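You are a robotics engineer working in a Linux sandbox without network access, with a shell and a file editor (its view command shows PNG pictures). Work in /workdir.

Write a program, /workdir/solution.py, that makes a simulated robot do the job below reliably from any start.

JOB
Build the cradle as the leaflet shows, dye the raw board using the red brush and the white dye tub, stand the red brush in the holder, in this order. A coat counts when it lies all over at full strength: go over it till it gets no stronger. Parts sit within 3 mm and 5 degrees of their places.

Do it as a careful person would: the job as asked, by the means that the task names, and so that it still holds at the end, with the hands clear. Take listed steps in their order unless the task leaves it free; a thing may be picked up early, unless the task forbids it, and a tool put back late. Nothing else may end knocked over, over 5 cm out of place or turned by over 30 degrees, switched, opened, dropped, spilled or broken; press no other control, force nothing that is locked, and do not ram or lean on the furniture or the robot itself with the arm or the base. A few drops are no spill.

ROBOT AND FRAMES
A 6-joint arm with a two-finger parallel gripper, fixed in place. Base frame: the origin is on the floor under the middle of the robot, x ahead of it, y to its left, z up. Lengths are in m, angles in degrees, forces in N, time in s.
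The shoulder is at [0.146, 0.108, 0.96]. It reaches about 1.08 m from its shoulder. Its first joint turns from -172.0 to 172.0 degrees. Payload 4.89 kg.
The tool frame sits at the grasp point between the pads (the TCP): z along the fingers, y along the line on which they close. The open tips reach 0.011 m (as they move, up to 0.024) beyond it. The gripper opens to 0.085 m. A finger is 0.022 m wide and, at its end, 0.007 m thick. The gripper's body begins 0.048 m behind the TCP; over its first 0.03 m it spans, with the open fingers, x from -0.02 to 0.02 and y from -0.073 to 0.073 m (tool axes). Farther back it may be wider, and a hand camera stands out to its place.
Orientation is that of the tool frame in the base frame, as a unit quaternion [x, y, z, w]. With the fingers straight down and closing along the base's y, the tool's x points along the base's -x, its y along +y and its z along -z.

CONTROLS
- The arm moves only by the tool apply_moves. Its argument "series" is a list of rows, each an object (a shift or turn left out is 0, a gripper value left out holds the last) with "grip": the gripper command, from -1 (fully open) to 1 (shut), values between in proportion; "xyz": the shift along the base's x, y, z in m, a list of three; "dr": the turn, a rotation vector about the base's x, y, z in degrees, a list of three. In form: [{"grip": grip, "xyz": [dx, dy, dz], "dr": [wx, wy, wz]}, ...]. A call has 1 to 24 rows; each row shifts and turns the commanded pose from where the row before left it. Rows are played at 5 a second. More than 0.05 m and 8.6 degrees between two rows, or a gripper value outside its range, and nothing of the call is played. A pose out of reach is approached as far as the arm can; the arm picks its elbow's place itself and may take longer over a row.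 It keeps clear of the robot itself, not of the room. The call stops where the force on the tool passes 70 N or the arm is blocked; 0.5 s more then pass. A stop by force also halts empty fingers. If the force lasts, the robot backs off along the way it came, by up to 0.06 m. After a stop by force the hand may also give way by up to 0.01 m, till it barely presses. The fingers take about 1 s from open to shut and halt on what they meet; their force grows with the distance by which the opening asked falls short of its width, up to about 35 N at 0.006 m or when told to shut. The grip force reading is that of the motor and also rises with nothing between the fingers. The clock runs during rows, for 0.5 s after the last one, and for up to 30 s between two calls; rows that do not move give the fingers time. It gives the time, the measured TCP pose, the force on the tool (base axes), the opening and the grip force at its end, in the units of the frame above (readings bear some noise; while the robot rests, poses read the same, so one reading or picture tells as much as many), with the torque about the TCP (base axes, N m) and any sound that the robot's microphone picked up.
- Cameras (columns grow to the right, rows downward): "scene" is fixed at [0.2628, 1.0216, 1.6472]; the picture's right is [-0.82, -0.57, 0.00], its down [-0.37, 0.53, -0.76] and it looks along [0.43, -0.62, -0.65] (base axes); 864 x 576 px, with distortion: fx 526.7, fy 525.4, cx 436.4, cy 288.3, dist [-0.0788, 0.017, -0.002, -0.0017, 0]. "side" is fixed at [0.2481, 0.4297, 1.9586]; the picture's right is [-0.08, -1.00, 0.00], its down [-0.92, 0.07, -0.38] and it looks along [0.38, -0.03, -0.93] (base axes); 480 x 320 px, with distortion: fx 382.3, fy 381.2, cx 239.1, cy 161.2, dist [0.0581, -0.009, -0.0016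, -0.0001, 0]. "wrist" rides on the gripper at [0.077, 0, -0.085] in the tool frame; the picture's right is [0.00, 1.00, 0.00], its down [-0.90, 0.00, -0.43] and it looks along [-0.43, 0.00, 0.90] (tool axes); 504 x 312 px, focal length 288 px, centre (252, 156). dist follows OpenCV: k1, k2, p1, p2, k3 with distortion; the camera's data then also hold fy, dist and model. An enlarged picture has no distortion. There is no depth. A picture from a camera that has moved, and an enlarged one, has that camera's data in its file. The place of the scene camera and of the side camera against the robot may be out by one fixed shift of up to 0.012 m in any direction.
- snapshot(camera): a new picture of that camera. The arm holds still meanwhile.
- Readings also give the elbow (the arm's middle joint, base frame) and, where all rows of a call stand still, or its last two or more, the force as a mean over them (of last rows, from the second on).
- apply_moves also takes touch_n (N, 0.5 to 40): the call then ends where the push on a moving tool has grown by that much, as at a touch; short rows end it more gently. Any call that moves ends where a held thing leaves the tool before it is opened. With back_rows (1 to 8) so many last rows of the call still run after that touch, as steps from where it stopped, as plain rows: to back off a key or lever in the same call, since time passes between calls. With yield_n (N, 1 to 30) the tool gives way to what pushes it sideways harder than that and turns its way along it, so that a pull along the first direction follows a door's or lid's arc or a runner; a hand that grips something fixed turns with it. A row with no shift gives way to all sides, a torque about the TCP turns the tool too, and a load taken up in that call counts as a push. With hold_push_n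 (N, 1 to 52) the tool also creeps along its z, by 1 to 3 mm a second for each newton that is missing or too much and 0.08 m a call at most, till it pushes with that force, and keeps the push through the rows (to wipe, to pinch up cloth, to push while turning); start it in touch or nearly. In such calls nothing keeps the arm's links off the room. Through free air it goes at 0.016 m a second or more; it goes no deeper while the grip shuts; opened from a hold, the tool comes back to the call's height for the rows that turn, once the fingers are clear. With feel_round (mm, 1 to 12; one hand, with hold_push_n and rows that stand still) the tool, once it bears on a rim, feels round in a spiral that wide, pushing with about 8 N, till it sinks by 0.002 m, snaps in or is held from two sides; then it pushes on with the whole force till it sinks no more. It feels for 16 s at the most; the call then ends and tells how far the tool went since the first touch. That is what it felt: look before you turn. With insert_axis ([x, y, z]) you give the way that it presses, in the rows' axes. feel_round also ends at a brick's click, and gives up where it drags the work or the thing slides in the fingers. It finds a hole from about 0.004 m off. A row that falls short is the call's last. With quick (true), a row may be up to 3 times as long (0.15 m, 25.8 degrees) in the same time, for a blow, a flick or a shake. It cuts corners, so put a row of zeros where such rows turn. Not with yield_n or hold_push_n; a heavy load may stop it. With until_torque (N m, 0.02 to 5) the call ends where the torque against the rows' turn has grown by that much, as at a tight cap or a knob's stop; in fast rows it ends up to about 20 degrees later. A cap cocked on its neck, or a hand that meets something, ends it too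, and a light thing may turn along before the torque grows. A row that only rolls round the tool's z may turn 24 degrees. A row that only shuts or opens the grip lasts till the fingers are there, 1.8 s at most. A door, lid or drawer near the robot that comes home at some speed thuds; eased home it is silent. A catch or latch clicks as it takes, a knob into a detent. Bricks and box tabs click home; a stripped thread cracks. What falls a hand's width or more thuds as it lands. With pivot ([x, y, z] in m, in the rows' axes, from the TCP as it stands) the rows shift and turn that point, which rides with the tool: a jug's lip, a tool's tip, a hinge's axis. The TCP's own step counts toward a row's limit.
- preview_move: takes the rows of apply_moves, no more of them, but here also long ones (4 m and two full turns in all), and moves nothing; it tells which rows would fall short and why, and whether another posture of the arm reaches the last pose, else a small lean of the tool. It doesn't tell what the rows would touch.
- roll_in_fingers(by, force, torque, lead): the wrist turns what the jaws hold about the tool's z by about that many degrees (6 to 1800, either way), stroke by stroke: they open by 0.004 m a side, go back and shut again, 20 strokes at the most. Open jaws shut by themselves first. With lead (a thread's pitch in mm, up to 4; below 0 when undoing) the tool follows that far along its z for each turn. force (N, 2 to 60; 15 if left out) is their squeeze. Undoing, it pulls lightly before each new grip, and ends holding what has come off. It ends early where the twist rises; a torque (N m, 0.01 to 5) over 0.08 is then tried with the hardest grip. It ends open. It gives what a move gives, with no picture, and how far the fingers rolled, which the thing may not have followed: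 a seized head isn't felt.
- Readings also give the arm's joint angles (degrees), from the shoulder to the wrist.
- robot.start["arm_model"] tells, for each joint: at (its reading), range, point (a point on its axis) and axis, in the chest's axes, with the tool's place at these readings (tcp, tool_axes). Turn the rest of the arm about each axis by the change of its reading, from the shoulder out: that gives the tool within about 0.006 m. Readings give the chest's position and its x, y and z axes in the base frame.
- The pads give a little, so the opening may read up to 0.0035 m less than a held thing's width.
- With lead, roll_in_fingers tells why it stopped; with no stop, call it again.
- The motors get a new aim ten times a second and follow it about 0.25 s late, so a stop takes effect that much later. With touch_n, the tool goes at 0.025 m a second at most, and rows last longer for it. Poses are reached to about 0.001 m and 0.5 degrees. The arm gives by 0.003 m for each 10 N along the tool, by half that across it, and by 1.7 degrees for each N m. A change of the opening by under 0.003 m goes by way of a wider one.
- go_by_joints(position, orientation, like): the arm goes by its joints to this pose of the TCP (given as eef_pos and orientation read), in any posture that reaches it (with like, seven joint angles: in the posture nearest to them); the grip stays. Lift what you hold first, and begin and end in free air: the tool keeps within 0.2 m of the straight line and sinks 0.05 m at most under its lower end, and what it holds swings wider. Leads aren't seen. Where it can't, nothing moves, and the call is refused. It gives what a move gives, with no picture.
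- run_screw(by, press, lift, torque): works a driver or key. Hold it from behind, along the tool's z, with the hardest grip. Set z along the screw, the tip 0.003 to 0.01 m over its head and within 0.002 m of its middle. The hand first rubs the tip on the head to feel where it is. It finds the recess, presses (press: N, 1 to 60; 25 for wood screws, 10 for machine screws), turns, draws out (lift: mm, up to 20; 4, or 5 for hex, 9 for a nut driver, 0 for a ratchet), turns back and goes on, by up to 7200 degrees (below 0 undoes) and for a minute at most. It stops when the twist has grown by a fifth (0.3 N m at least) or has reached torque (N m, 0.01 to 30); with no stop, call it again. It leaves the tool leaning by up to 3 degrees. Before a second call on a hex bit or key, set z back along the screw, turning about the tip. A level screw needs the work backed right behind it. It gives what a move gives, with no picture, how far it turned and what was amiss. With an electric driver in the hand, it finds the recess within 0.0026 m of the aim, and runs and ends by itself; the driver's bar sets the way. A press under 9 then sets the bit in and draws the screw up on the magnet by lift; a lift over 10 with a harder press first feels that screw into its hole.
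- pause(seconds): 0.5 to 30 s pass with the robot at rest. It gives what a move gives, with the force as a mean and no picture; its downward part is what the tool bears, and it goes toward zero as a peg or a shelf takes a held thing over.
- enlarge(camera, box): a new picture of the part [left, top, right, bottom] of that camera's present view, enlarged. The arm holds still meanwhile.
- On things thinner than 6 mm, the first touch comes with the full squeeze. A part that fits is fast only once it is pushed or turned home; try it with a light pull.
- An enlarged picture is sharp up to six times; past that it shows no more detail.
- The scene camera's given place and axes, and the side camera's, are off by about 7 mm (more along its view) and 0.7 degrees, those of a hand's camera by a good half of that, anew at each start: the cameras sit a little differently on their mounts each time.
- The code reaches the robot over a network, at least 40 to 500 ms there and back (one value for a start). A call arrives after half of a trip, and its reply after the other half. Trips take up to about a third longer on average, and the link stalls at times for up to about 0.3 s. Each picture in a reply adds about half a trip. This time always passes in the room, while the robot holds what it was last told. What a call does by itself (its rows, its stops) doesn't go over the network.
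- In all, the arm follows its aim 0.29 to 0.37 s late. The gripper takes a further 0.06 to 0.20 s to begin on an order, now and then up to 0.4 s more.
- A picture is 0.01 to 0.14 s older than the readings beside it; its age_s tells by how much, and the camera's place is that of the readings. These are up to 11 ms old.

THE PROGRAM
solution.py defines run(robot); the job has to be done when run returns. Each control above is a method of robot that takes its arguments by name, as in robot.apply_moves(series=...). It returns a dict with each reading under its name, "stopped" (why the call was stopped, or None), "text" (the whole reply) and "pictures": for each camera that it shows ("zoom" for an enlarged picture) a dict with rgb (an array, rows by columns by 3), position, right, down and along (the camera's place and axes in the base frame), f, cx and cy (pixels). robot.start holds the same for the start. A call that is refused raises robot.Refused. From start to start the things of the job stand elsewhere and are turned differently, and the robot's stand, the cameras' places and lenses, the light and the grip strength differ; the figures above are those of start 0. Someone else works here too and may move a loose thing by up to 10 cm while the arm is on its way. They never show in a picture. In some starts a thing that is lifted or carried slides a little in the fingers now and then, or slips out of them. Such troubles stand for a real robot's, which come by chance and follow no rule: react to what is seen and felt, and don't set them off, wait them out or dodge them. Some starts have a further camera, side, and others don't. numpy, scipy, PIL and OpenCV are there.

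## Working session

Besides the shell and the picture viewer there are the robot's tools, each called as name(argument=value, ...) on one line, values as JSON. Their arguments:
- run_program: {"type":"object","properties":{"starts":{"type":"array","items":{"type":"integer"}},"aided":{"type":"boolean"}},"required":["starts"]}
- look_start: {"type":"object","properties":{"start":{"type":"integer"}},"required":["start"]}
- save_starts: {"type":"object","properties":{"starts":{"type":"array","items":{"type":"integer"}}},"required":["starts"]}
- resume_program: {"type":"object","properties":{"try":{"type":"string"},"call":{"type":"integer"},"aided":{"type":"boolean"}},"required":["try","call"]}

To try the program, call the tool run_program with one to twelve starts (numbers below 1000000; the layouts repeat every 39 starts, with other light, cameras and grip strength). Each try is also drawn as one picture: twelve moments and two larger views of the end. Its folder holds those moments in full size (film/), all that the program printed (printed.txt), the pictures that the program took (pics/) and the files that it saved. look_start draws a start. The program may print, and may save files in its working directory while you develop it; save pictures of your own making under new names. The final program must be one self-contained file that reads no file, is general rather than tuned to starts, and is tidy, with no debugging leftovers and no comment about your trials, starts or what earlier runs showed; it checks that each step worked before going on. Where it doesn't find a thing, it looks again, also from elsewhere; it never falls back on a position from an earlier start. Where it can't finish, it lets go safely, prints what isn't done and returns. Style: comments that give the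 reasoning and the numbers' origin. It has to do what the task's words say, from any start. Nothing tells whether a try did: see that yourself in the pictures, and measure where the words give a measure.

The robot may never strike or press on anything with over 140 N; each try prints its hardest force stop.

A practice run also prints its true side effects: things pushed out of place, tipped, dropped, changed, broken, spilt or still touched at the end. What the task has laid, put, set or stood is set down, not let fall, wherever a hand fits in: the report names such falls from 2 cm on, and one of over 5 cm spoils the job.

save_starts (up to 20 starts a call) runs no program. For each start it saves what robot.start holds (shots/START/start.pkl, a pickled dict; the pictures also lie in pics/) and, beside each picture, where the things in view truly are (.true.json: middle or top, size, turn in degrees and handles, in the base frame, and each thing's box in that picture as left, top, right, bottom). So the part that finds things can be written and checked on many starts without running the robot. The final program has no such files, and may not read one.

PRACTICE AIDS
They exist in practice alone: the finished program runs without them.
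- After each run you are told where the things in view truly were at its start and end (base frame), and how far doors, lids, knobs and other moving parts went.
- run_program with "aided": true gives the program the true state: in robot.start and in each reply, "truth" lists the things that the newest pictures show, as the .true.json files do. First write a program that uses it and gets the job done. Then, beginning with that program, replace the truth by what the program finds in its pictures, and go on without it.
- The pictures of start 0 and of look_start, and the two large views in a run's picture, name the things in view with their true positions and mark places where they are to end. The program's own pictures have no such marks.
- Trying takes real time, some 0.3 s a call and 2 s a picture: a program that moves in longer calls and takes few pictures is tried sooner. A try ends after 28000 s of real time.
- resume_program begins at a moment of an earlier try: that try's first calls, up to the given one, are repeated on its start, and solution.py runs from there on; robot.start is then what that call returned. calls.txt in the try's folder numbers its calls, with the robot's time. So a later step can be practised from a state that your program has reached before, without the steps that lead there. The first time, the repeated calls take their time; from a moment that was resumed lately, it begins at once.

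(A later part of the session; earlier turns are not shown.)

```bash
cd /workdir; cat dev/src/10_geometry.py dev/src/20_shapes.py dev/src/30_arm.py
```

```text
"""Builds the nail cradle, dyes the raw board on it and stands the brush in its holder.

Everything is found in the hand camera's pictures: roughly by its tint, then finely by fitting a model's edges.
The camera's place on the hand is first calibrated on the cradle's base plate, which also gives the frame for
the parts' seats. The program then keeps a pose for each thing and always does the next step that this state
calls for. So a thing that was moved, has slipped or did not go in is looked for again and the step repeated.
"""
import contextlib
import copy
import functools
import itertools

import cv2
import numpy as np
from scipy.spatial.transform import Rotation

MM = 0.001
inv = np.linalg.inv


class Trouble(Exception):
    """A step did not work; the text says which and how."""


class NoWay(Trouble):
    """There is no pose or route for what was asked."""


# ---------------------------------------------------------------- geometry
# A pose is a 4 x 4 matrix. A box is the 4 x 4 matrix that maps the cube [-1, 1]^3 onto it,
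# so that `pose @ boxes` moves boxes.

def pose(position=(0, 0, 0), turn=(0, 0, 0)):
    """Pose from a position and a rotation vector in degrees; rows of them give a stack of poses."""
    result = np.zeros(np.broadcast_shapes(np.shape(position), np.shape(turn))[:-1] + (4, 4))
    result[..., :3, :3] = Rotation.from_rotvec(turn, degrees=True).as_matrix()
    result[..., :3, 3] = position
    result[..., 3, 3] = 1
    return result


def flat(position, yaw):
    return pose(position, np.multiply.outer(yaw, (0, 0, 1)))


def raised(frame, height):
    return pose((0, 0, height)) @ frame


def apply(frame, points):
    moved = np.atleast_2d(points) @ np.swapaxes(frame[..., :3, :3], -1, -2) + frame[..., None, :3, 3]
    return moved if np.ndim(points) > 1 else moved[..., 0, :]


def turn_of(frame):
    return Rotation.from_matrix(frame[:3, :3]).as_rotvec(degrees=True)


def yaw_of(frame):
    return np.degrees(np.arctan2(frame[1, 0], frame[0, 0]))


def wrap(angle):
    return (angle + 180) % 360 - 180


def unit(vectors):
    return vectors / np.maximum(np.linalg.norm(vectors, axis=-1, keepdims=True), 1e-12)


def boxes(*spans):
    """Boxes from spans (x0, x1, y0, y1, z0, z1) in mm."""
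    spans = np.reshape(spans, (-1, 3, 2)) * MM
    result = np.tile(np.eye(4), (len(spans), 1, 1))
    result[:, range(3), range(3)] = abs(spans[:, :, 1] - spans[:, :, 0]) / 2
    result[:, :3, 3] = spans.mean(axis=2)
    return result


def gaps(these, those):
    """For each of these boxes a lower bound of its distance to all of those (separating axes)."""
    apart = those[None, :, :3, 3] - these[:, None, :3, 3]
    extent = abs(these[:, :3, :3]).sum(2)[:, None] + abs(those[:, :3, :3]).sum(2)[None]
    gap = (abs(apart) - extent).max(2)
    i, j = np.nonzero(gap < 0.04)  # farther pairs need no closer test
    a, b = these[i, :3, :3], those[j, :3, :3]
    edges_a, edges_b = a.transpose(0, 2, 1), b.transpose(0, 2, 1)
    crossed = np.cross(edges_a[:, :, None], edges_b[:, None]).reshape(-1, 9, 3)
    axes = unit(np.concatenate([edges_a, edges_b, crossed], axis=1))
    along = abs(axes @ apart[i, j, :, None])[..., 0] - abs(axes @ a).sum(2) - abs(axes @ b).sum(2)
    along[np.linalg.norm(axes, axis=2) < 0.5] = -np.inf  # parallel edges give no axis
    gap[i, j] = np.maximum(gap[i, j], along.max(1))
    return gap.min(1)


def blocked(eye, points, solid):
    """Which points are hidden from the eye by one of the boxes."""
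    to_cube = inv(solid)
    origin = apply(to_cube, eye)
    ray = np.einsum("bij,nj->nbi", to_cube[:, :3, :3], points - eye) + 1e-12
    one, other = (-1 - origin) / ray, (1 - origin) / ray
    enter, leave = np.minimum(one, other).max(2), np.maximum(one, other).min(2)
    return ((enter < np.minimum(leave, 1)) & (leave > 0)).any(1)


def swollen(solid, by):
    """The boxes, larger by that much on every side."""
    result = solid.copy()
    result[:, :3, :3] *= 1 + by / np.linalg.norm(solid[:, :3, :3], axis=1, keepdims=True)
    return result


# ---------------------------------------------------------------- the things
# Sizes were measured in calibrated pictures. A tint gives the ranges of hue (degrees), saturation and
# lightness of a material against the bench's white (see View); shading hardly changes the hue.
PLATE_BROWN = (24, 54), (0.09, 0.24), (-1.5, -0.25)
PLATE_COLOUR = np.array([0.118, 0.110, -0.6])  # the middle of that tint, as `colours` gives it
BEARER_PINK = (41, 53), (0.18, 0.6), (-2.0, 0.4)
BOARD_YELLOW = (55, 72), (0.17, 0.75), (-1.3, 0.4)  # raw or dyed
BAR_OLIVE = (53, 70), (0.21, 0.48), (-1.9, -0.12)
PRINT_BROWN = (35, 70), (0.10, 0.55), (-2.5, -0.5)
RED = (-12, 22), (0.3, 3.0), (-4.0, -0.2)
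FILLET = 0.001  # all edges are rounded by about this radius


def inside(points, solid):
    return (abs(apply(inv(solid), points)) < 1).all(2).any(0)


def edges_of(solid, spacing):
    """Points on the outer edges of a union of boxes, with the normals and the widths of the two faces at each."""
    found = []
    for box, along, a, b in itertools.product(solid, range(3), (-1, 1), (-1, 1)):
        half, first, second = (box[:3, (along + k) % 3] for k in range(3))
        step = spacing if np.linalg.norm(half) > 0.03 else spacing / 2  # short edges are worth more
        count = max(int(2 * np.linalg.norm(half) / step), 1)
        for s in (np.arange(count) + 0.5) * 2 / count - 1:
            found.append([box[:3, 3] + s * half + a * first + b * second, unit(a * first), unit(b * second),
                          2 * np.linalg.norm([second, first, half], axis=1)])
    point, one, other, _ = np.transpose(found, (1, 0, 2))
    seam = inside(point + 1e-4 * (one - other), solid) | inside(point + 1e-4 * (other - one), solid)
    return np.array(found)[~seam]


def circle(radius, height, count):
    angle = np.arange(count) * 2 * np.pi / count
    return np.column_stack([radius * np.cos(angle), radius * np.sin(angle), np.full(count, height)])


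class Shape:
    """A kind of thing: origin in the middle of its foot, x along it, z up; spans in mm."""

    def __init__(self, name, tint, spans, extras=(), tinted=slice(None), spacing=0.005):
        self.name, self.tint = name, tint
        self.enough = 0.5  # the share of its edges that pictures must bear out; a true fit has about 0.8
        self.solid = boxes(*spans)
        self.hull = boxes(*spans, *extras)  # with pins and nails, which are too thin to outline
        self.edges = edges_of(self.solid, spacing)
        reach = abs(self.solid[:, :3, :3]).sum(2) + abs(self.solid[:, :3, 3])
        self.size = reach.max(0) * (2, 2, 1)
        self.middle = pose((0, 0, self.size[2] / 2))
        # The search by colour probes just inside and just outside the edges of what bears the tint.
        probes = edges_of(self.solid[tinted], spacing)
        probes = probes[np.random.default_rng(0).permutation(len(probes))[:60]]
        outward = (probes[:, 1] + probes[:, 2]) * np.minimum(self.solid[0].diagonal()[:3], 0.003)
        self.core, self.shell = probes[:, 0] - outward, probes[:, 0] + 1.3 * outward
        self.core[::4] = (self.core[::4] + self.solid[tinted][:, :3, 3].mean(0)) / 2


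def mirrored(*spans):
    return [(side * x0, side * x1, *rest) for x0, x1, *rest in spans for side in (-1, 1)]


PLATE = Shape("plate", PLATE_BROWN, [(-130, 130, -72, 72, 0, 8)],
              mirrored((56, 64, 38, 46, 8, 23), (56, 64, -46, -38, 8, 23)))
PLATE.hull = PLATE.hull[1:]  # its dowels alone: the planner counts the plate itself to the bench
BEARER = Shape("bearer", BEARER_PINK, [(-125, 125, -11.9, 11.9, 0, 15), (-79, 79, -11.9, 11.9, 15, 22.8)]
               + mirrored((110.7, 125, -11.9, 11.9, 15, 22.8)))
NOTCHES = copy.copy(BEARER)  # only they tell which face a bearer lies on
NOTCHES.edges = BEARER.edges[abs(abs(BEARER.edges[:, 0, 0]) - 0.095) < 0.017]
BAR = Shape("nail bar", BAR_OLIVE, [(-68, 68, -14.9, 14.9, 5, 18), (-29, 29, -14.9, 14.9, 0, 5)]
            + mirrored((55, 68, -14.9, 14.9, 0, 5)), [(-38, 38, -7, 7, 18, 36)])
NAILS = MM * np.array([(x, 6 if x % 24 == 0 else -6, z) for x in range(-36, 37, 12) for z in (23, 27, 31)])
BOARD = Shape("board", BOARD_YELLOW, [(-111.8, 111.8, -27.9, 27.9, 0, 15.8)])
HOLDER = Shape("holder", BAR_OLIVE, mirrored((16.5, 30, -21, 21, 0, 61))
               + [(-16.5, 16.5, 8.5, 21, 0, 61), (-16.5, 16.5, -21, -8.5, 0, 61)])

# The brush lies flat in its own frame: handle, ferrule, bristles. The handle's outline is then widened to its profile.
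BRUSH = Shape("red brush", RED,
              [(-16, 82.5, -5, 5, 0.2, 11.8), (-44, -16, -13.5, 13.5, 0.2, 11.8), (-82.5, -44, -13, 13, 1.2, 10.8)],
              [(-16, 0, -12, 12, 0, 12), (0, 82.5, -7.5, 7.5, 0, 12)], tinted=slice(1))
for _points in (BRUSH.edges[:, 0], BRUSH.core, BRUSH.shell):
    _points[:, 1] *= np.interp(_points[:, 0] / MM, (-15.9, -5, 10, 54, 82.5), (12, 12, 5.7, 7.7, 5.2), left=5) / 5
BRUSH.enough = 0.38  # it is rounder than its model
TIP = (-0.0825, 0, 0.006)
ON_TIP = pose(turn=(0, -90, 0)) @ pose(np.negative(TIP))  # the brush upright on its bristles
IN_HOLDER = flat((0, 0, 0.004), 90) @ ON_TIP

# The tub is round: it shows as a disc of dye, 40 mm in radius and 38 mm high, inside a white rim of 44 mm.
TUB = Shape("white dye tub", RED, [(-28, 28, -28, 28, 0, 38)])
TUB.hull = np.concatenate([TUB.solid, flat((0, 0, 0), np.arange(0, 360, 45)) @ boxes((40, 44, -18, 18, 0, 56))])
TUB.edges = np.concatenate([
    np.stack([circle(radius, 0.056, 48), circle(0, 1, 48), circle(side, 0, 48), np.full((48, 3), 0.012)], axis=1)
    for radius, side in ((0.044, 1), (0.040, -1))])
TUB.core = np.concatenate([circle(0.030, 0.050, 24), circle(0.012, 0.050, 8)])
TUB.shell = circle(0.046, 0.056, 24)
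TUB.enough = 0.33  # the rim's outer edge hardly shows against the white bench

# The leaflet is known by its dark view "from above"; its frame lies in the sheet, which leans back on a stand.
LEAFLET = Shape("leaflet", PRINT_BROWN, [(75, 197, 35, 102, -0.2, 0), (-211, 211, 0, 306, -1, -0.5)],
                [(-211, 211, 0, 306, -60, 0)], tinted=slice(1))
PROPPED = pose(turn=(75, 0, 0))


class Thing:
    def __init__(self, shape, frame):
        self.shape, self.frame = shape, frame
        self.unsure = False  # it may no longer be where it was last seen

    @property
    def place(self):
        return self.frame[:3, 3]

    @property
    def centre(self):
        return apply(self.frame, self.shape.middle[:3, 3])

    @property
    def hull(self):
        return self.frame @ self.shape.hull


# ---------------------------------------------------------------- the arm
DOWN = pose(turn=(0, 180, 0))  # fingers down, closing along y, camera on the robot's side
WIDE_OPEN = 0.085
ROW_SHIFT, ROW_TURN = 0.04, 7.5  # per row, under the limits of 0.05 m and 8.6 degrees


def fingertip(opening):
    """How far the tips reach past the TCP: they swing on links 57 mm long, from 11 to 24 mm."""
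    link = 0.05715
    return 0.024 - link + np.sqrt(link ** 2 - (opening / 2 - 0.0055) ** 2)


def hand_boxes(opening):
    """The hand's outline in the tool frame, from the figures given and from pictures of it."""
    half, tip = opening / 2 / MM, fingertip(opening) / MM
    spans = [(-20, 20, -45, 45, -100, -48), (-40, 40, -40, 40, -300, -78),  # palm, body and wrist
             (-57, 99, -15, 15, -135, -82)]  # camera, its strut and the plug opposite
    # Each finger hangs on a slanting link, 16 mm thick, from its heel up to the knuckle.
    heel, knuckle = np.array([half + 25, tip - 51]), np.array([57 + 0.17 * half, -63 - 0.55 * half])
    slant = np.degrees(np.arctan2(knuckle[0] - heel[0], heel[1] - knuckle[1]))
    length = np.linalg.norm(knuckle - heel)
    side = np.concatenate([
        boxes((-11, 11, half, half + 8, tip - 11, tip), (-11, 11, half, half + 14, tip - 42, tip - 11),
              (-19, 19, half, half + 22, -50, tip - 42), (-15, 15, 0, knuckle[0] + 6, -100, knuckle[1])),
        pose((0, *heel * MM), (slant, 0, 0)) @ boxes((-15, 15, -8, 8, -length - 6, 6))])
    return np.concatenate([boxes(*spans), side, flat((0, 0, 0), 180) @ side])


class Arm:
    """Moves the tool through poses.

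    The tool drifts a few millimetres off its commanded pose as it travels, but its reading is true.
    So every move starts from the reading, and fine work goes in short steps that each correct the last.
    """

    def __init__(self, robot):
        self.robot = robot
        self.reading = robot.start
        self.last = self.tool  # where the latest call began
        self.holding = 0  # the width of what is held
        model = robot.start["arm_model"]
        point, axis = np.array(model["point"]), np.array(model["axis"])

        def link(a, b):
            return np.linalg.norm(np.cross(point[b] - point[a], axis[1]))

        self.shoulder = point[0] + robot.start["chest position"]
        self.length = link(1, 3) + link(3, 4)
        self.side_offset = (point[5] - point[0]) @ axis[1]
        self.wrist_offset = (point[5] - point[6]) @ axis[5]
        self.hand_length = (model["tcp"] - point[5]) @ axis[6]
        self.roll_limit = model["range"][6][1]

    @property
    def tool(self):
        turn = Rotation.from_quat(self.reading["orientation"]).as_rotvec(degrees=True)
        return pose(self.reading["eef_pos"], turn)

    @property
    def opening(self):
        return self.reading["gripper_width"]

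    @property
    def force(self):
        """The force on the tool; the mean over a call's still rows has half the noise of one reading."""
        return np.array(self.reading.get("mean force", self.reading["ft_force"]))

    def posture(self, tools):
        """Shoulder heading, forearm end and wrist roll for tool poses, in closed form."""
        centre = tools[:, :3, 3] - self.hand_length * tools[:, :3, 2] - self.shoulder
        distance = np.hypot(centre[:, 0], centre[:, 1])
        heading = (np.arctan2(centre[:, 1], centre[:, 0])
                   - np.arcsin(np.minimum(self.side_offset / distance, 1)))
        left = np.column_stack([-np.sin(heading), np.cos(heading), 0 * heading])
        outward = unit(np.cross(tools[:, :3, 2], left))
        forearm_end = centre - self.wrist_offset * outward - self.side_offset * left
        roll = np.arctan2((outward * tools[:, :3, 1]).sum(1), -(outward * tools[:, :3, 0]).sum(1))
        return np.degrees(heading), forearm_end, np.degrees(roll)

    def spare_reach(self, tools):
        """How much farther the arm could stretch at each pose; below 0 it does not get there."""
        _, forearm_end, roll = self.posture(np.reshape(tools, (-1, 4, 4)))
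        spare = self.length - np.linalg.norm(forearm_end, axis=1)
        return np.where(abs(roll) < self.roll_limit - 4, spare, -1.0)

    def line(self, start, end, step=ROW_SHIFT):
        """Poses on a straight line, a row apart, turning the way that the last joint allows."""
        ends = np.array([start, end])
        heading, _, roll = self.posture(ends)
        # The turn is split into a yaw and a lean, so that what is held level stays level.
        # The yaw is unwrapped by the joint's angle.
        spin = Rotation.from_matrix((ends @ DOWN)[:, :3, :3])
        quat = spin.as_quat()
        yaw = np.degrees(2 * np.arctan2(quat[:, 2], quat[:, 3]))
        yaw = heading - roll + wrap(yaw - heading + roll)
        lean = (Rotation.from_euler("z", -yaw[:, None], degrees=True) * spin).as_rotvec(degrees=True)
        angle = abs(yaw[1] - yaw[0]) + np.linalg.norm(lean[1] - lean[0])
        shift = end[:3, 3] - start[:3, 3]
        rows = int(np.ceil(max(np.linalg.norm(shift) / step, angle / ROW_TURN, 1)))
        s = np.arange(1, rows + 1)[:, None] / rows
        return list(flat(start[:3, 3] + s * shift, yaw[0] + s[:, 0] * (yaw[1] - yaw[0]))
                    @ pose(turn=lean[0] + s * (lean[1] - lean[0])) @ DOWN)

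    def play(self, rows, **options):
        """Plays rows; returns whether they ended at a touch that was asked for."""
        self.last = self.tool
        self.reading = self.robot.apply_moves(series=rows, **options)
        stop = self.reading["stopped"] or ""
        touched = "as much as was asked" in stop
        if stop and not touched:
            self.reading = self.robot.pause(seconds=1)  # lets the fingers close up if they are empty
        if self.opening < self.holding - 0.006:
            self.holding = 0
            raise Trouble("it slipped out of the fingers")
        if stop and not touched:
            raise Trouble(f"the arm was stopped: {stop}")
        return touched

    def follow(self, path, **options):
        """Runs through the poses; returns whether that ended at a touch."""
        while len(path):
            stretch = [self.tool] + self.line(self.tool, path[0], 0.048) + list(path[1:])
            stretch, path = stretch[:23], stretch[23:]
            rows = [{"xyz": (b[:3, 3] - a[:3, 3]).tolist(), "dr": turn_of(b @ inv(a)).tolist()}
                    for a, b in zip(stretch, stretch[1:])]
            if self.play(rows + [{}, {}], **options):  # the still rows let it come to rest
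                return True
            if "out of reach" in self.reading["text"] and np.linalg.norm((stretch[-1] - self.tool)[:3, 3]) > 0.015:
                raise NoWay("the arm fell short of its aim")
        return False

    def straight(self, end, step=ROW_SHIFT, **options):
        return self.follow(self.line(self.tool, end, step), **options)

    def settle(self, target, within=0.0007):
        """Corrects the pose till it is that close to the target; each move jitters by 0.4 mm."""
        for _ in range(4):
            off = target @ inv(self.tool)
            if abs(target - self.tool)[:3, 3].max() < within and np.linalg.norm(turn_of(off)) < 0.25:
                break
            self.straight(target)

    def creep(self, target, step, touch):
        """Goes to the target in corrected steps; returns whether it touched something on the way."""
        return any(self.straight(waypoint, touch_n=touch) for waypoint in self.line(self.tool, target, step))

    def grip(self, opening):
        """Sets the fingers to that opening; 0 shuts them with the full force."""
        self.holding = 0
        self.play([{"grip": float(np.clip(1 - 2 * opening / WIDE_OPEN, -1, 1))}])
```

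```bash
cd /workdir; cat dev/src/35_eye.py
```

```text
# ---------------------------------------------------------------- seeing
# How far a fit may move a thing: shifts (m) and turns (degrees) about its middle, along the base's axes.
SLIDING = np.array([0.010, 0.010, 0, 0, 0, 5])
FLOATING = np.array([0.010, 0.010, 0.010, 0, 0, 5])
TUMBLING = np.array([0.010, 0.010, 0.010, 5, 5, 5])
LEANING = 0.4 * TUMBLING
MOUNT_ERROR = np.array([0.003, 0.003, 0.006, 0.4, 0.4, 0.4])  # as the robot's data sheet gives it
CORNERS = np.array(list(itertools.product((-1, 1), repeat=3)))


def colours(rgb):
    """log(R / G), log(G / B) and log lightness: a colour cast only shifts them."""
    logs = np.log(cv2.GaussianBlur(rgb.astype(np.float32), (0, 0), 0.8) + 4)
    return np.dstack([logs[..., 0] - logs[..., 1], logs[..., 1] - logs[..., 2], logs.mean(2)])


def sample(image, pixels):
    """The image's values at those (column, row) places; NaN outside it."""
    flat_pixels = pixels.reshape(-1, 2).astype(np.float32)
    padded = np.resize(flat_pixels, (len(flat_pixels) // 1000 + 1, 1000, 2))  # remap wants short rows
    values = cv2.remap(image, padded, None, cv2.INTER_LINEAR, borderValue=(np.nan,) * 4)
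    return values.reshape(-1, *image.shape[2:])[:len(flat_pixels)].reshape(pixels.shape[:-1] + image.shape[2:])


def camera_of(picture):
    axes = Rotation.from_matrix(np.column_stack([picture["right"], picture["down"], picture["along"]]))
    return pose(picture["position"], axes.as_rotvec(degrees=True))


class View:
    """A picture from the hand's camera, with the fingers blanked out."""

    def __init__(self, eye, picture, opening):
        self.eye, self.rgb = eye, picture["rgb"]
        self.given = camera_of(picture)
        self.focal = picture["f"]
        self.centre = np.array([picture["cx"], picture["cy"]]) - 0.5
        fingers = np.zeros(self.rgb.shape[:2], np.uint8)
        for corners in apply(inv(eye.mount) @ hand_boxes(opening)[3:], CORNERS):
            if corners[:, 2].min() > 0.005:
                cv2.fillConvexPoly(fingers, cv2.convexHull(self.pixels(corners).astype(np.int32)), 1)
        self.blank = np.where(cv2.dilate(fingers, np.ones((7, 7))), np.nan, 0).astype(np.float32)
        self.colour = colours(self.rgb) + self.blank[..., None]
        self.clipped = cv2.GaussianBlur(self.rgb, (0, 0), 0.8) > 247
        # For edges: lightness and two colour differences, weighted to show wood against a grey as clearly.
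        mix = np.array([[1, 1, 1], [6, -6, 0], [0, 6, -6]], np.float32) / 3
        self.signal = cv2.GaussianBlur(self.rgb.astype(np.float32), (0, 0), 0.6) @ mix.T + self.blank[..., None]
        self.maps = {}

    @property
    def camera(self):
        return self.given @ self.eye.correction

    def pixels(self, seen):
        return self.focal * seen[..., :2] / np.maximum(seen[..., 2:], 1e-3) + self.centre

    def project(self, points):
        return self.pixels(apply(inv(self.camera), points))

    def likeness(self, tint):
        """For each pixel, from 0 to 1, how well it fits a tint."""
        key = tint, tuple(self.eye.white)
        if key not in self.maps:
            red, yellow, lightness = np.moveaxis(self.colour - self.eye.white, 2, 0)
            # In a bright picture only white clips in blue. Where wood clips in green, its yellow (0.2 in full)
            # reads too low; where it clips at all, its hue could be that of any wood.
            yellow = np.where(self.clipped[..., 1], np.maximum(yellow, np.clip(3 * yellow, 0, 0.2)), yellow)
            yellow = np.where(self.clipped[..., 2], 0, yellow)
            red = np.where(self.clipped.any(2), yellow / np.tan(np.radians(max(np.mean(tint[0]), 45))), red)
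            values = np.degrees(np.arctan2(yellow, red)), np.hypot(red, yellow), lightness
            self.maps[key] = np.prod([np.clip(0.5 + np.minimum(value - low, high - value) / soft, 0, 1)
                                      for value, (low, high), soft in zip(values, tint, (6, 0.05, 0.3))], axis=0)
        return self.maps[key]

    def outline(self, shape, frame, covers):
        """The edge points in sight, in the shape's frame; their tangents; and which have the background beside them."""
        eye = apply(inv(frame), self.camera[:3, 3])
        point, one, other, widths = shape.edges.transpose(1, 0, 2)
        tangent, sight = np.cross(one, other), unit(eye - point)
        facing = np.column_stack([(one * sight).sum(1), (other * sight).sum(1)])
        rim = facing.min(1) < 0
        # The two edges of a face that shows as a sliver, only a pixel or two wide, run into each other.
        shows = facing * widths[:, :2].clip(0.012, 0.06) * self.focal / np.linalg.norm(eye - point, axis=1)[:, None]
        keep = np.where(rim, shows.max(1) > 1.2, shows.min(1) > 2.4) & (abs((tangent * sight).sum(1)) < 0.995)
        outward = unit(np.cross(tangent, sight))
        outward *= np.sign((outward * (one + other)).sum(1))[:, None]
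        outward[~rim] = unit(one + other)[~rim]
        screens = np.concatenate([shape.solid, inv(frame) @ swollen(covers, 0.0015)])
        keep[keep] = ~blocked(eye, (point + 3e-4 * (one + other))[keep], screens)
        return (point + FILLET * (outward - one - other))[keep], tangent[keep], outward[keep], rim[keep]

    def find_edges(self, shape, frame, covers, reach):
        """Searches across each edge point, `reach` pixels either way, for the strongest step in the picture.

        Gives the points, their normals in the picture, the steps' places along these, and their strengths.
        """
        point, tangent, outward, rim = self.outline(shape, frame, covers)
        at = self.project(apply(frame, point))
        along = unit(self.project(apply(frame, point + MM * tangent)) - at)
        normal = along[:, ::-1] * (1, -1)
        normal *= np.sign(((self.project(apply(frame, point + MM * outward)) - at) * normal).sum(1))[:, None]
        offsets = np.arange(-reach - 1.5, reach + 1.6, 0.5)
        across = at[:, None] + offsets[:, None] * normal[:, None]
        profile = np.mean([sample(self.signal, across + s * along[:, None]) for s in (-1, 0, 1)], axis=0)
        step = np.linalg.norm(profile[:, 2:] - profile[:, :-2], axis=2) / (profile[:, :, :1].mean(1) + 20)
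        peak = (step[:, 1:-1] >= step[:, :-2]) & (step[:, 1:-1] > step[:, 2:])
        # At a rim the thing's tint should end; elsewhere any step counts, the nearer the better.
        like = np.nan_to_num(sample(self.likeness(shape.tint), across))
        ends = np.clip(like[:, :-4] - like[:, 4:], 0, 1) * rim[:, None]
        merit = np.sqrt(step[:, 1:-1]) * peak * (1 + 2 * ends) * np.exp(-0.5 * (offsets[2:-2] / (reach + 0.5)) ** 2)
        seen = np.nonzero(np.isfinite(step).all(1))[0]
        best = merit[seen].argmax(1)
        before, top, after = (step[seen, best + k] for k in range(3))
        shift = offsets[best + 2] + 0.25 * np.clip((after - before) / (2 * top - before - after + 1e-9), -1, 1)
        strength = np.clip(top / 0.05, 0, 1) ** 2 * peak[seen, best]  # grain and noise make steps of about 0.01
        return point[seen], normal[seen], (at[seen] * normal[seen]).sum(1) + shift, strength


class Eye:
    """Finds things in views: roughly by their tint, then finely by their edges."""

    def __init__(self, robot, arm):
        self.robot, self.arm = robot, arm
        self.given_mount = inv(arm.tool) @ camera_of(robot.start["pictures"]["wrist"])
        self.correction = np.eye(4)
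        self.white = np.zeros(3, np.float32)
        self.random = np.random.default_rng(0)

    @property
    def mount(self):
        return self.given_mount @ self.correction

    def look(self):
        return View(self, self.robot.snapshot(camera="wrist")["pictures"]["wrist"], self.arm.opening)

    def balance(self, views):
        """Takes the bench, the largest light and nearly grey area, for white."""
        colour = np.concatenate([view.colour.reshape(-1, 3) for view in views])
        clipped = np.concatenate([view.clipped.any(2).ravel() for view in views])
        for limit in (0.25, 0.15, 0.1):  # grey is what is near the cast found so far
            grey = np.linalg.norm((colour - self.white)[:, :2], axis=1) < limit
            sound = colour[grey & ~clipped]  # a clipped pixel tells nothing of the cast
            self.white[:2] = np.median(sound[sound[:, 2] > np.percentile(sound[:, 2], 60), :2], axis=0)
            self.white[2] = np.nanpercentile(colour[grey | clipped, 2], 80)

    def balance_on(self, plate, views):
        """The more of the pictures is clipped, the more white is told from the plate, which is too dark to clip."""
        top = apply(plate, PLATE.core * (0.7, 0.7, 1))
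        colour = np.nanmedian(np.concatenate([sample(view.colour, view.project(top)) for view in views]), axis=0)
        share = np.mean([view.clipped.any(2) for view in views])
        self.white += min(share / 0.2, 1) * (colour - PLATE_COLOUR - self.white)

    def tinted(self, tint, views, points):
        """From 0 to 1, how well all views that see a point agree that it has the tint; NaN if none sees it."""
        logs = np.log(0.1 + 0.9 * np.array([sample(view.likeness(tint), view.project(points)) for view in views]))
        count = np.isfinite(logs).sum(0)
        return np.where(count, (np.exp(np.nansum(logs, axis=0) / np.maximum(count, 1)) - 0.1) / 0.9, np.nan)

    def match(self, shape, views, frames):
        """Near 1 for poses with the tint inside the outline and not around it."""
        core, shell = (self.tinted(shape.tint, views, apply(frames, probes)) for probes in (shape.core, shape.shell))
        return np.nan_to_num(core, nan=0.3).mean(-1) - 0.7 * np.nan_to_num(shell, nan=0.3).mean(-1)

    @staticmethod
    def nudged(shape, frame, change, pivot=None):
        """The pose shifted along and turned about the pivot's axes; by default the base's, at its middle."""
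        if pivot is None:
            pivot = pose(apply(frame, shape.core.mean(0)))
        return pivot @ pose(change[..., :3], change[..., 3:]) @ inv(pivot) @ frame

    def climb(self, shape, views, frames, give, pivot=None):
        """Lets the best-matching of the poses climb, each by itself; gives those that end apart, best first."""
        score = np.concatenate([self.match(shape, views, part) for part in np.array_split(frames, 10)])
        frames = frames[np.argsort(-score)]
        # Of nearly equal poses only the best goes on, so that one look-alike cannot crowd out the thing.
        cells = np.round(np.column_stack([frames[:, :3, 3] / (3 * give[:3].max()), 2 * frames[:, :3, 0]]))
        frames = frames[np.sort(np.unique(cells, axis=0, return_index=True)[1])[:40]]
        for scale in np.geomspace(1.2, 0.1, 12):
            change = self.random.normal(size=(len(frames), 16, 6)) * give * scale
            change[:, 0] = 0
            tries = np.array([self.nudged(shape, frame, steps, pivot) for frame, steps in zip(frames, change)])
            score = self.match(shape, views, tries)
            frames, score = tries[range(len(frames)), score.argmax(1)], score.max(1)
        distinct = []
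        for frame in frames[np.argsort(-score)]:
            if all(np.linalg.norm(frame[:3, 3] - other[:3, 3]) > 0.008 for other in distinct):
                distinct.append(frame)
        return distinct

    def fit(self, shape, frame, views, give, covers, reach=4, pivot=None, calibrate=False):
        """Fits the shape's edges to the views; gives the pose and the share of edges that the views bear out.

        With `calibrate` the camera's place on the hand is fitted along with it.
        """
        scale = np.concatenate([give, MOUNT_ERROR * calibrate])
        free = np.nonzero(scale)[0]
        before = self.correction

        def placed(x):
            self.correction = before @ pose((x * scale)[6:9], (x * scale)[9:])
            return self.nudged(shape, frame, (x * scale)[:6], pivot)

        def misses(x):
            moved = placed(x)
            return np.concatenate([(view.project(apply(moved, point)) * normal).sum(1) - found
                                   for view, (point, normal, found, _) in zip(views, edges)])

        x = np.zeros(12)
        for pixels in (reach, reach, max(reach / 2, 2), 2, 1.5):
            edges = [view.find_edges(shape, placed(x), covers, pixels) for view in views]
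            strength = np.concatenate([edge[3] for edge in edges])
            if len(strength) < 12:
                return placed(0 * x), 0.0
            miss = misses(x)
            slopes = np.column_stack([(misses(x + 0.01 * np.eye(12)[k]) - miss) / 0.01 for k in free])
            step = np.zeros(len(free))
            for tolerance in pixels * np.array([1, 0.5, 0.33, 0.33]):
                # Neighbouring points err alike, so each counts as if it were good to only a pixel.
                weighted = slopes.T * strength / (1 + ((miss + slopes @ step) / tolerance) ** 2)
                step = -np.linalg.solve(weighted @ slopes + np.eye(len(free)), weighted @ miss + x[free])
            x[free] += step
        borne = self.borne_out(shape, placed(x), views, covers)
        return placed(x), float(borne.sum() / max(len(borne), 12))

    @staticmethod
    def borne_out(shape, frame, views, covers):
        """For each edge point in sight, from 0 to 1, how well it shows within 0.8 pixels or, close up, 0.5 mm."""
        borne = []
        for view in views:
            point, normal, found, strength = view.find_edges(shape, frame, covers, 1.5)
            point = apply(frame, point)
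            slack = np.maximum(0.8, 0.0005 * view.focal / np.linalg.norm(point - view.camera[:3, 3], axis=1))
            borne.append(strength * np.exp(-0.5 * (((view.project(point) * normal).sum(1) - found) / slack) ** 2))
        return np.concatenate(borne)

    def track(self, shape, frame, views, give, covers, reach, roam, slide, pivot=None):
        """A fit that also tries poses farther off than the edges lead, unless it is plainly right.

        These are some multiples of `roam` away, above all downward, or, as long edges fit all along their line,
        slid by up to `slide`.
        """
        fits = [max((self.fit(shape, frame, views, give, covers, pixels, pivot) for pixels in (reach, reach / 3)),
                    key=lambda fit: fit[1])]
        if fits[0][1] > shape.enough + 0.35:
            return fits[0]
        shown = self.borne_out(shape, fits[0][0], views, covers).sum()
        near = self.nudged(shape, frame, 2 * roam * self.random.standard_t(3, (3000, 6)).clip(-6, 6), pivot)
        slid = fits[0][0] @ pose(np.outer(np.linspace(-slide, slide, 200), (1, 0, 0)))
        starts = [start for poses in (near, slid) for start in self.climb(shape, views, poses, roam, pivot)[:4]]
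        for start in starts + [raised(frame, -times * roam[2]) for times in (2, 4, 6) if roam[2]]:
            moved, borne = self.fit(shape, start, views, give, covers, reach, pivot)
            # To count it has to be clearly better, and not just have its missing edges out of sight.
            if self.borne_out(shape, moved, views, covers).sum() > shown + 4:
                fits.append((moved, borne - 0.1))
        return max(fits, key=lambda fit: fit[1])

    @staticmethod
    def nails_shown(frame, view, covers):
        """How much darker than their surroundings the places are where a bar at this pose has its nails."""
        points = apply(frame, NAILS)
        points = points[~blocked(view.camera[:3, 3], points, np.concatenate([frame @ BAR.solid, covers]))]
        thin = cv2.morphologyEx(colours(view.rgb)[..., 2], cv2.MORPH_BLACKHAT, np.ones((7, 7)))
        return np.nansum(sample(thin + view.blank, view.project(points))) / len(NAILS)
```

```bash
cd /workdir; cat dev/src/40_plan.py
```

```text
# ---------------------------------------------------------------- planning
HOVER = 0.05  # the open hand comes in this far above a grasp: over the tallest part (36 mm)
LIFT = 0.022  # parts are carried low, so that one that slips has little way to fall
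PLAY = 0.010  # the fingers come down this much wider than what they take


def about_length(shape, angle):
    """A turn of a shape about its own long axis."""
    return shape.middle @ pose(turn=(angle, 0, 0)) @ inv(shape.middle)


def lowest(solid):
    return (solid[..., 2, 3] - abs(solid[..., 2, :3]).sum(-1)).min(-1)


def highest(solid):
    return (solid[..., 2, 3] + abs(solid[..., 2, :3]).sum(-1)).max(-1)


def squared(frame):
    """The pose, turned about its origin till its most upright axis is quite upright."""
    up = frame[2, :3]
    axis = frame[:3, abs(up).argmax()] * np.sign(up[abs(up).argmax()])
    turn = Rotation.align_vectors([(0, 0, 1)], [axis])[0].as_rotvec(degrees=True)
    return pose(frame[:3, 3], turn) @ pose(-frame[:3, 3]) @ frame


def levelled(thing):
    """The thing's pose, squared about its middle."""
    return squared(thing.frame @ thing.shape.middle) @ inv(thing.shape.middle)


def resting(shape, frame, level):
    """The pose, raised or lowered till the shape touches that level."""
    return raised(frame, level - lowest(frame @ shape.hull))


def backed(tools, distance):
    """Tool poses drawn back as steeply as they can be without a pad brushing what lies between the fingers."""
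    across = tools[..., :3, 1]
    return pose(distance * unit((0, 0, 1) - across * across[..., 2:])) @ tools


def hovering(tools, top=0):
    """The poses over grasps at which the fingertips are clear of a part that reaches up to `top`."""
    return backed(tools, np.maximum(HOVER, top - tools[..., 2, 3:] + 0.036))


def holds(shape):
    """Where a shape can be gripped: from which of its long faces, its width and height there, and where along it."""
    for face in range(4):
        places = [(shape.size[1:], np.linspace(-1, 1, 9) * shape.size[0] / 4)]
        if shape is BAR:  # between the bearers or outside them; from the side, past the nails
            places = [(shape.size[1:], np.array([-60, 60] if face % 2 else [-64, -12, -8, -4, 0, 4, 8, 12, 64]) * MM)]
        if shape is BRUSH:  # on its handle or, to get it out of a corner, on its ferrule or the bristles' root
            places = [((0.016, 0.012), np.array([25, 35, 45, 55, 68]) * MM),
                      ((0.027, 0.012), np.array([-30, -40, -50, -60]) * MM)]
        for section, offsets in places:
            yield face, *(section[::-1] if face % 2 else section), offsets


class Grasp:
    """The tool's pose in a part's frame, the width between the pads, and what speaks against it."""

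    def __init__(self, frame=None, width=0, cost=np.inf, roll=0):
        self.frame, self.width, self.cost, self.roll = frame, width, cost, roll


class Planner:
    """Chooses grasps, viewpoints and routes that the arm reaches and that touch nothing."""

    def __init__(self, arm, eye):
        self.arm, self.eye = arm, eye
        self.things = []
        self.failed = []  # tool poses at which a grasp did not come off
        self.fixtures = self.ground = self.keep_out = boxes((0, 2000, -2000, 2000, 0, 1))
        self.origin, self.bench, self.front = np.eye(4), 0.0, 0.0

    def lay_out(self, plate):
        """Takes the plate's frame (y toward the robot) for the bench's.

        The fingertips work 3 mm over bench and plate, so as obstacles these lie 10 mm too low.
        Behind the plate lie a wrapped board and a slat, and behind those all sorts of taller things.
        """
        self.origin, self.bench = plate, plate[2, 3]
        self.ground = plate @ np.concatenate([boxes((-1500, 1000, -1000, 300, -100, 0)), PLATE.solid])
        clutter = plate @ boxes((-103, 1000, -1000, -95, 0, 32), (-1500, -103, -1000, -112, 0, 35))
        self.fixtures = np.concatenate([raised(self.ground, -0.010), clutter])
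        self.keep_out = plate @ boxes((-1500, 1000, -1000, -230, 0, 150))

    def obstacles(self, *without):
        hulls = [thing.hull for thing in self.things if thing not in without]
        return np.concatenate([self.fixtures, self.keep_out] + hulls)

    def room(self, tools, moving, obstacles):
        """Clearance at each tool pose, of the boxes that ride with it and of the forearm's end."""
        tools = np.reshape(tools, (-1, 4, 4))
        joint = np.tile(boxes((-65, 65) * 3), (len(tools), 1, 1))
        joint[:, :3, 3] = self.arm.posture(tools)[1] + self.arm.shoulder
        placed = np.concatenate([tools[:, None] @ moving, joint[:, None]], axis=1)
        return gaps(placed.reshape(-1, 4, 4), obstacles).reshape(len(tools), -1).min(1)

    @staticmethod
    def detours(start, end):
        """Ways between two poses: straight, or higher up and nearer to the robot, turning early, late or evenly."""
        a, b = start[:3, 3], end[:3, 3]
        yield [start, end]
        for rise, back in itertools.product((0, 0.01, 0.02, 0.035, 0.05, 0.08, 0.12, 0.2, 0.3),
                                            (0, 0.02, 0.04, 0.07, 0.11, 0.22)):
            z = max(a[2], b[2]) + rise
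            for xa, xb in np.array([(a[0], b[0]), (a[0], a[0]), (b[0], b[0])]) - back:
                up, above, early, late = start.copy(), end.copy(), end.copy(), start.copy()
                up[:3, 3] = early[:3, 3] = xa, a[1], z
                above[:3, 3] = late[:3, 3] = xb, b[1], z
                yield from ([start, up, above, end], [start, early, above, end], [start, up, late, end],
                            [start, up, early, above, end], [start, up, late, above, end])

    def drawback(self, way, load):
        """What speaks against a way. A load is kept low, back from the bench's edge and off the tub."""
        path = apply(np.array(way), np.zeros(3) if load is None else load)
        legs = np.linalg.norm(np.diff(path, axis=0), axis=1)
        cost = legs.sum() + 3 * path[1:, 2].max()
        if load is None:
            return cost
        outward = apply(inv(self.origin), path) @ (0, 1, 0.4)  # the higher a fall, the farther it may bounce
        tub = next(thing for thing in self.things if thing.shape is TUB)
        over_tub = np.linalg.norm(np.linspace(path[:-1], path[1:], 20)[..., :2] - tub.place[:2], axis=2) < 0.065
        near_edge = outward.max() - max(self.front - 0.04, outward[0], outward[-1])
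        return cost + 50 * max(near_edge, 0) + 4 * over_tub.mean(0) @ legs

    def route(self, end, moving, obstacles, load=None):
        """Poses from here to `end` on the best way that keeps clear; `load` is a held thing's middle (tool frame)."""
        start = self.arm.tool
        a, b = start[:3, 3], end[:3, 3]
        options = [(0.02 * len(way) + self.drawback(way, load), way) for way in self.detours(start, end)]
        at_ends = self.room([start, end], moving, obstacles)
        reach = min(0.008, self.arm.spare_reach([start, end]).min() - MM)
        least, best = np.inf, None
        for cost, way in sorted(options, key=lambda option: option[0]):
            if cost >= least:
                break
            fine = np.array([t for p, q in zip(way, way[1:]) for t in self.arm.line(p, q, 0.015)])
            # Between the corners, a load that is held off its middle swings wide as the hand turns.
            cost = max(cost, 0.02 * len(way) + self.drawback([start, *fine], load))
            if cost >= least or self.arm.spare_reach(fine).min() < reach:
                continue
            # 16 mm cover the drift and a slide in the fingers; close to the ends less has to do.
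            from_ends = np.linalg.norm(fine[:, None, :3, 3] - [a, b], axis=2)
            wanted = np.minimum((at_ends - MM + 0.1 * from_ends).min(1), 0.016)
            room = self.room(fine, moving, obstacles)
            short = max((wanted - room).max(), 0)
            cost += (short / 0.010) ** 2
            if cost < least and short < 0.010 and room.min() > min(0.002, at_ends.min() - MM):
                least, best = cost, way
        if best is None:
            raise NoWay("found no clear route")
        step = ROW_SHIFT if load is None else 0.03
        # A still row at each corner lets the arm catch up with its aim.
        return [t for p, q in zip(best, best[1:]) for t in self.arm.line(p, q, step) + [q]]

    def viewpoint(self, target, distance, yaw, moving, tilt=(0, 0)):
        """A tool pose whose camera looks at `target`.

        The view is straight down (or tilted as asked) where the arm can; else it leans toward the robot.
        """
        ray = self.eye.mount[:3, :3] @ unit(np.array([0, -0.05, 1]))  # a little clear of the fingers
        upright = pose(turn=(0, np.degrees(np.arctan2(-ray[0], ray[2])), 0)) @ DOWN
        outward = unit((target - self.arm.shoulder) * (1, 1, 0))
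        options = sorted(itertools.product(range(0, 51, 5), (0, -15, 15, -30, 30, -60, 60, -90, 90), (1, 1.25, 1.6)),
                         key=lambda o: o[0] + abs(o[1]) / 2 + 60 * (o[2] - 1))
        for lean, spin, farther in options:
            tool = (pose(target, lean * np.cross((0, 0, -1), outward)) @ pose(turn=(*tilt, 0))
                    @ flat((0, 0, 0), yaw + spin) @ upright @ pose(-self.eye.mount[:3, 3] - ray * distance * farther))
            if self.arm.spare_reach(tool)[0] > 0.02 and self.room(tool, moving, self.obstacles())[0] > 0.025:
                return tool
        raise NoWay("found no place to look from")

    @functools.cache
    def grasps(self, shape, rolled=False):
        """For each of a shape's holds: the width across it, the grasps there, and their costs.

        Either the pads' middle lies on the part's axis or, for a part that lies on something, their lowest corner
        stays 3 or 7 mm over its far face, or 10 mm to pass over the plate's edge. The pads need 5 mm of its side;
        those of a rolled hand have to get past its middle, or they squeeze it out.
        """
        families = []
        for face, width, height, offsets in holds(shape):
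            tip = fingertip(width)
            toward = pose((0, 0, shape.size[2] / 2), (90 * face, 0, 0))
            shortfalls = [(short, cost) for short, cost in ((0.003, 0.5), (0.007, 2), (0.0105, 4))
                          if short < (height / 2 if rolled else height - 0.0049)]
            frames, costs = [], []
            for side, lean in itertools.product((0, 180), range(-75, 76, 5)):
                sin, cos = np.sin(np.radians(lean)), np.cos(np.radians(lean))
                turn = flat((0, 0, 0), side) @ pose(turn=(0, lean, 0)) @ DOWN
                deepest = tip * cos + 0.011 * abs(sin) - height / 2
                for above, past, cost in [(0.005 * cos, 0.005, 0)] + [(deepest + s, 0.014, c) for s, c in shortfalls]:
                    for offset in offsets:
                        frames.append(toward @ pose((offset - past * turn[0, 2], 0, above)) @ turn)
                        costs.append(cost + (abs(offset - 0.045) / 0.03 + (75 - abs(lean)) / 50 + (width > 0.015)
                                             if shape is BRUSH else abs(offset) / 0.03 + (lean / 45) ** 2))
            frames = np.array(frames)
            # A slide along the part shows only if the camera sees one of its cross edges.
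            # That matters little for the board, which has nothing to fit into.
            normals = shape.edges[:, 1:3]
            across = (abs(normals @ toward[:3, 1]).max(1) < 0.5) & ((normals @ toward[:3, 2]).max(1) > 0.5)
            seen = np.array([apply(camera, shape.edges[across, 0]) for camera in inv(frames @ self.eye.mount)])
            down, far = seen[..., 1] / seen[..., 2], seen[..., 2]
            in_view = ((down > -0.46) & (down < 0.3) & (far < (0.25 if shape is BRUSH else 0.16))).any(1)
            hand = hand_boxes(width + PLAY)
            clear = gaps((frames[:, None] @ hand).reshape(-1, 4, 4), shape.hull).reshape(len(frames), -1).min(1)
            keep = clear > (0.003 if shape is not BRUSH else -0.001)
            families.append((width, frames[keep], (np.array(costs) + 4 * ~in_view * (shape is not BOARD))[keep]))
        return families

    def strain(self, tools, opening, obstacles, top=0, steep=0.45):
        """Cost of working at these poses, and of hovering over them: it grows as clearance or reach run short."""
        hand, above = hand_boxes(opening), hovering(tools, top)
        reach = np.minimum(self.arm.spare_reach(tools), self.arm.spare_reach(above))
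        cost = np.full(len(tools), np.inf)
        usable = (lowest(tools[:, None] @ hand) > self.bench + 0.0015) & (reach > 0.003) & (tools[:, 2, 2] < -steep)
        if usable.any():
            usable[usable] = self.room(tools[usable], hand, self.ground[1:]) > 0.0015
        if usable.any():
            room = np.min([self.room(poses[usable], hand, obstacles) for poses in (tools, above)], axis=0)
            cost[usable] = np.where(room > MM, np.maximum(0.010 - room, 0) / 0.003, np.inf)
        return cost + np.maximum(0.02 - reach, 0) / 0.006

    def ways_to_take(self, part, frame, rolled=True):
        """The grasps that are possible with the part at that pose, cheapest first.

        Where the knuckles need room, as beside the leaflet, the hand may come down rolled about the
        part's length; the part turns flush with the pads as they shut, the brush's round handle most easily.
        """
        found, step, top = [], 15 if part.shape is BRUSH else 5, highest(frame @ part.shape.hull)
        for rolls in ((0, -1, 1), (-2, 2, -3, 3)) if rolled else ((0,),):
            for roll, width, frames, costs in ((k, *way) for k in rolls for way in self.grasps(part.shape, k != 0)):
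                tools = frame @ about_length(part.shape, step * roll) @ frames
                total = costs + abs(roll) / 0.6 + self.strain(tools, width + PLAY, self.obstacles(part), top)
                # Pads that shut from above and below would lever a leaning part, and with it what it leans on.
                total += 5 * tools[:, 2, 1] ** 2
                total += 2 * sum((abs(tools - tool) < (0.2, 0.2, 0.2, 0.012)).all((1, 2)) for tool in self.failed)
                found += [Grasp(frames[i], width, total[i], step * roll) for i in np.nonzero(np.isfinite(total))[0]]
            if found:
                break
        return sorted(found, key=lambda grasp: grasp.cost)

    def best_for(self, part, grasps, goals):
        """The cheapest of the grasps once holding the part at each of the goals is counted in."""
        best = Grasp()
        for width in {grasp.width for grasp in grasps}:
            group = [grasp for grasp in grasps if grasp.width == width]
            frames = np.array([grasp.frame for grasp in group])
            strains = [self.strain(goal @ frames, width + PLAY, self.obstacles(part), highest(goal @ part.shape.hull))
                       for goal in goals]
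            total = np.array([grasp.cost for grasp in group]) + np.mean(strains, axis=0)
            total += np.linalg.norm(turn_of(goals[0] @ inv(part.frame))) / 360  # the less turning the better
            if total.min() < best.cost:
                chosen = group[np.argmin(total)]
                best = Grasp(chosen.frame, width, total.min(), chosen.roll)
        return best

    def from_edge(self, solid):
        return self.front - apply(inv(self.origin) @ solid, CORNERS)[..., 1].max()

    def spots(self, part, rests, toward):
        """Free places on the bench for a part, in any of those postures, the nearest on the way first."""
        shape, obstacles = part.shape, self.obstacles(part)[1:]
        grid = [(u, v, 0) for u in np.arange(-0.5, 0.45, 0.03) for v in np.arange(-0.03, self.front, 0.03)]
        places = apply(self.origin, grid)
        way = np.linalg.norm(places - part.place, axis=1) + 0.5 * np.linalg.norm(places - toward, axis=1)
        for place in places[np.argsort(way)]:
            for yaw, rest in itertools.product(range(0, 360, 45), rests):
                spot = resting(shape, flat(place, yaw_of(self.origin) + yaw) @ rest @ inv(shape.middle), self.bench)
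                if self.from_edge(spot @ shape.hull) > 0.015 and gaps(spot @ shape.hull, obstacles).min() > 0.02:
                    yield spot

    def by_way_of(self, part, grasps, goals):
        """A grasp and a place to set the part down, from which a second grasp takes it to one of the goals.

        A part that lies on the wrong face has to stand on its end in between: the hand can turn it
        by a quarter about the line between the pads, but not about its length. The brush is laid down.
        """
        rests, toward, aims = [np.eye(4)], goals[0][:3, 3], [(goal, 0) for goal in goals]
        if part.shape is BRUSH:
            rests = [pose(turn=(roll, 0, 0)) for roll in range(0, 360, 90)]
        elif part.frame[2, 2] < 0.7:  # if need be, it may take a third grasp, after it was laid on its right face
            aims += [(spot, 10) for spot in itertools.islice(self.spots(part, rests, toward), 0, 60, 5)]
            rests = rests + [pose(turn=(0, 90, 0)), pose(turn=(0, -90, 0))]
        rests = [rest for rest in rests if any((rest @ grasp.frame)[2, 2] < -0.45 for grasp in grasps)]
        best, best_spot, tried = Grasp(), None, 0
        for spot in itertools.islice(self.spots(part, rests, toward), 400):
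            first = self.best_for(part, grasps, [spot])
            if first.cost + 1 < best.cost:
                onward = self.ways_to_take(part, spot, rolled=False)
                first.cost += min(extra + self.best_for(part, onward, [aim]).cost
                                  for aim, extra in aims if first.cost + extra < best.cost)
                tried += 1
                if first.cost < best.cost:
                    best, best_spot = first, spot
            if best.cost < grasps[0].cost + 3 + tried / 4:  # the longer the search, the less choosy
                break
        return best, best_spot

    def way_to_slide(self, part):
        """What to slide, with the shut fingers at which pose and by what shift, so that the part can be gripped."""
        beside = [thing for thing in self.things if thing.shape in (BEARER, BAR, BOARD) and thing is not part
                  and lowest(thing.hull) < self.bench + 0.004 and gaps(thing.hull, part.hull).min() < 0.02]
        ways = len(self.ways_to_take(part, part.frame, rolled=False))  # none of them will do
        for length, mover, heading in itertools.product((0.02, 0.04, 0.08, 0.13), [part] + beside, range(0, 360, 45)):
            start, obstacles = mover.frame, self.obstacles(mover)
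            shift = pose(apply(flat((0, 0, 0), yaw_of(start) + heading), (length, 0, 0)))
            room = [gaps(pose(s * shift[:3, 3]) @ mover.hull, np.concatenate([obstacles[2:], self.ground[1:]])).min()
                    for s in np.linspace(0, 1, 8)]
            overhangs = self.from_edge(shift @ mover.hull) < min(self.from_edge(mover.hull), 0.005)
            if min(room) < min(room[0], 0) - MM or overhangs:
                continue
            mover.frame = shift @ start
            still_leans = mover is part and room[-1] < 0.002
            helps = len(self.ways_to_take(part, part.frame if still_leans else levelled(part), rolled=False)) > 2 * ways
            mover.frame = start
            for roll in (0, 15, -15) if helps else ():
                _, frames, costs = zip(*self.grasps(mover.shape))
                ridge = pose((0, 0, highest(mover.hull) - mover.centre[2])) @ levelled(mover) @ mover.shape.middle
                tools = ridge @ pose(turn=(roll, 0, 0)) @ inv(ridge) @ levelled(mover) @ np.concatenate(frames)
                tools[:, 2, 3] += highest(mover.hull) - lowest(tools[:, None] @ hand_boxes(0))
                costs = np.concatenate(costs) + sum(self.strain(at, 0, obstacles) for at in (tools, shift @ tools))
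                if np.isfinite(costs.min()):
                    return mover, tools[costs.argmin()], shift
        raise NoWay(f"found no way to get at the {part.shape.name}")
```

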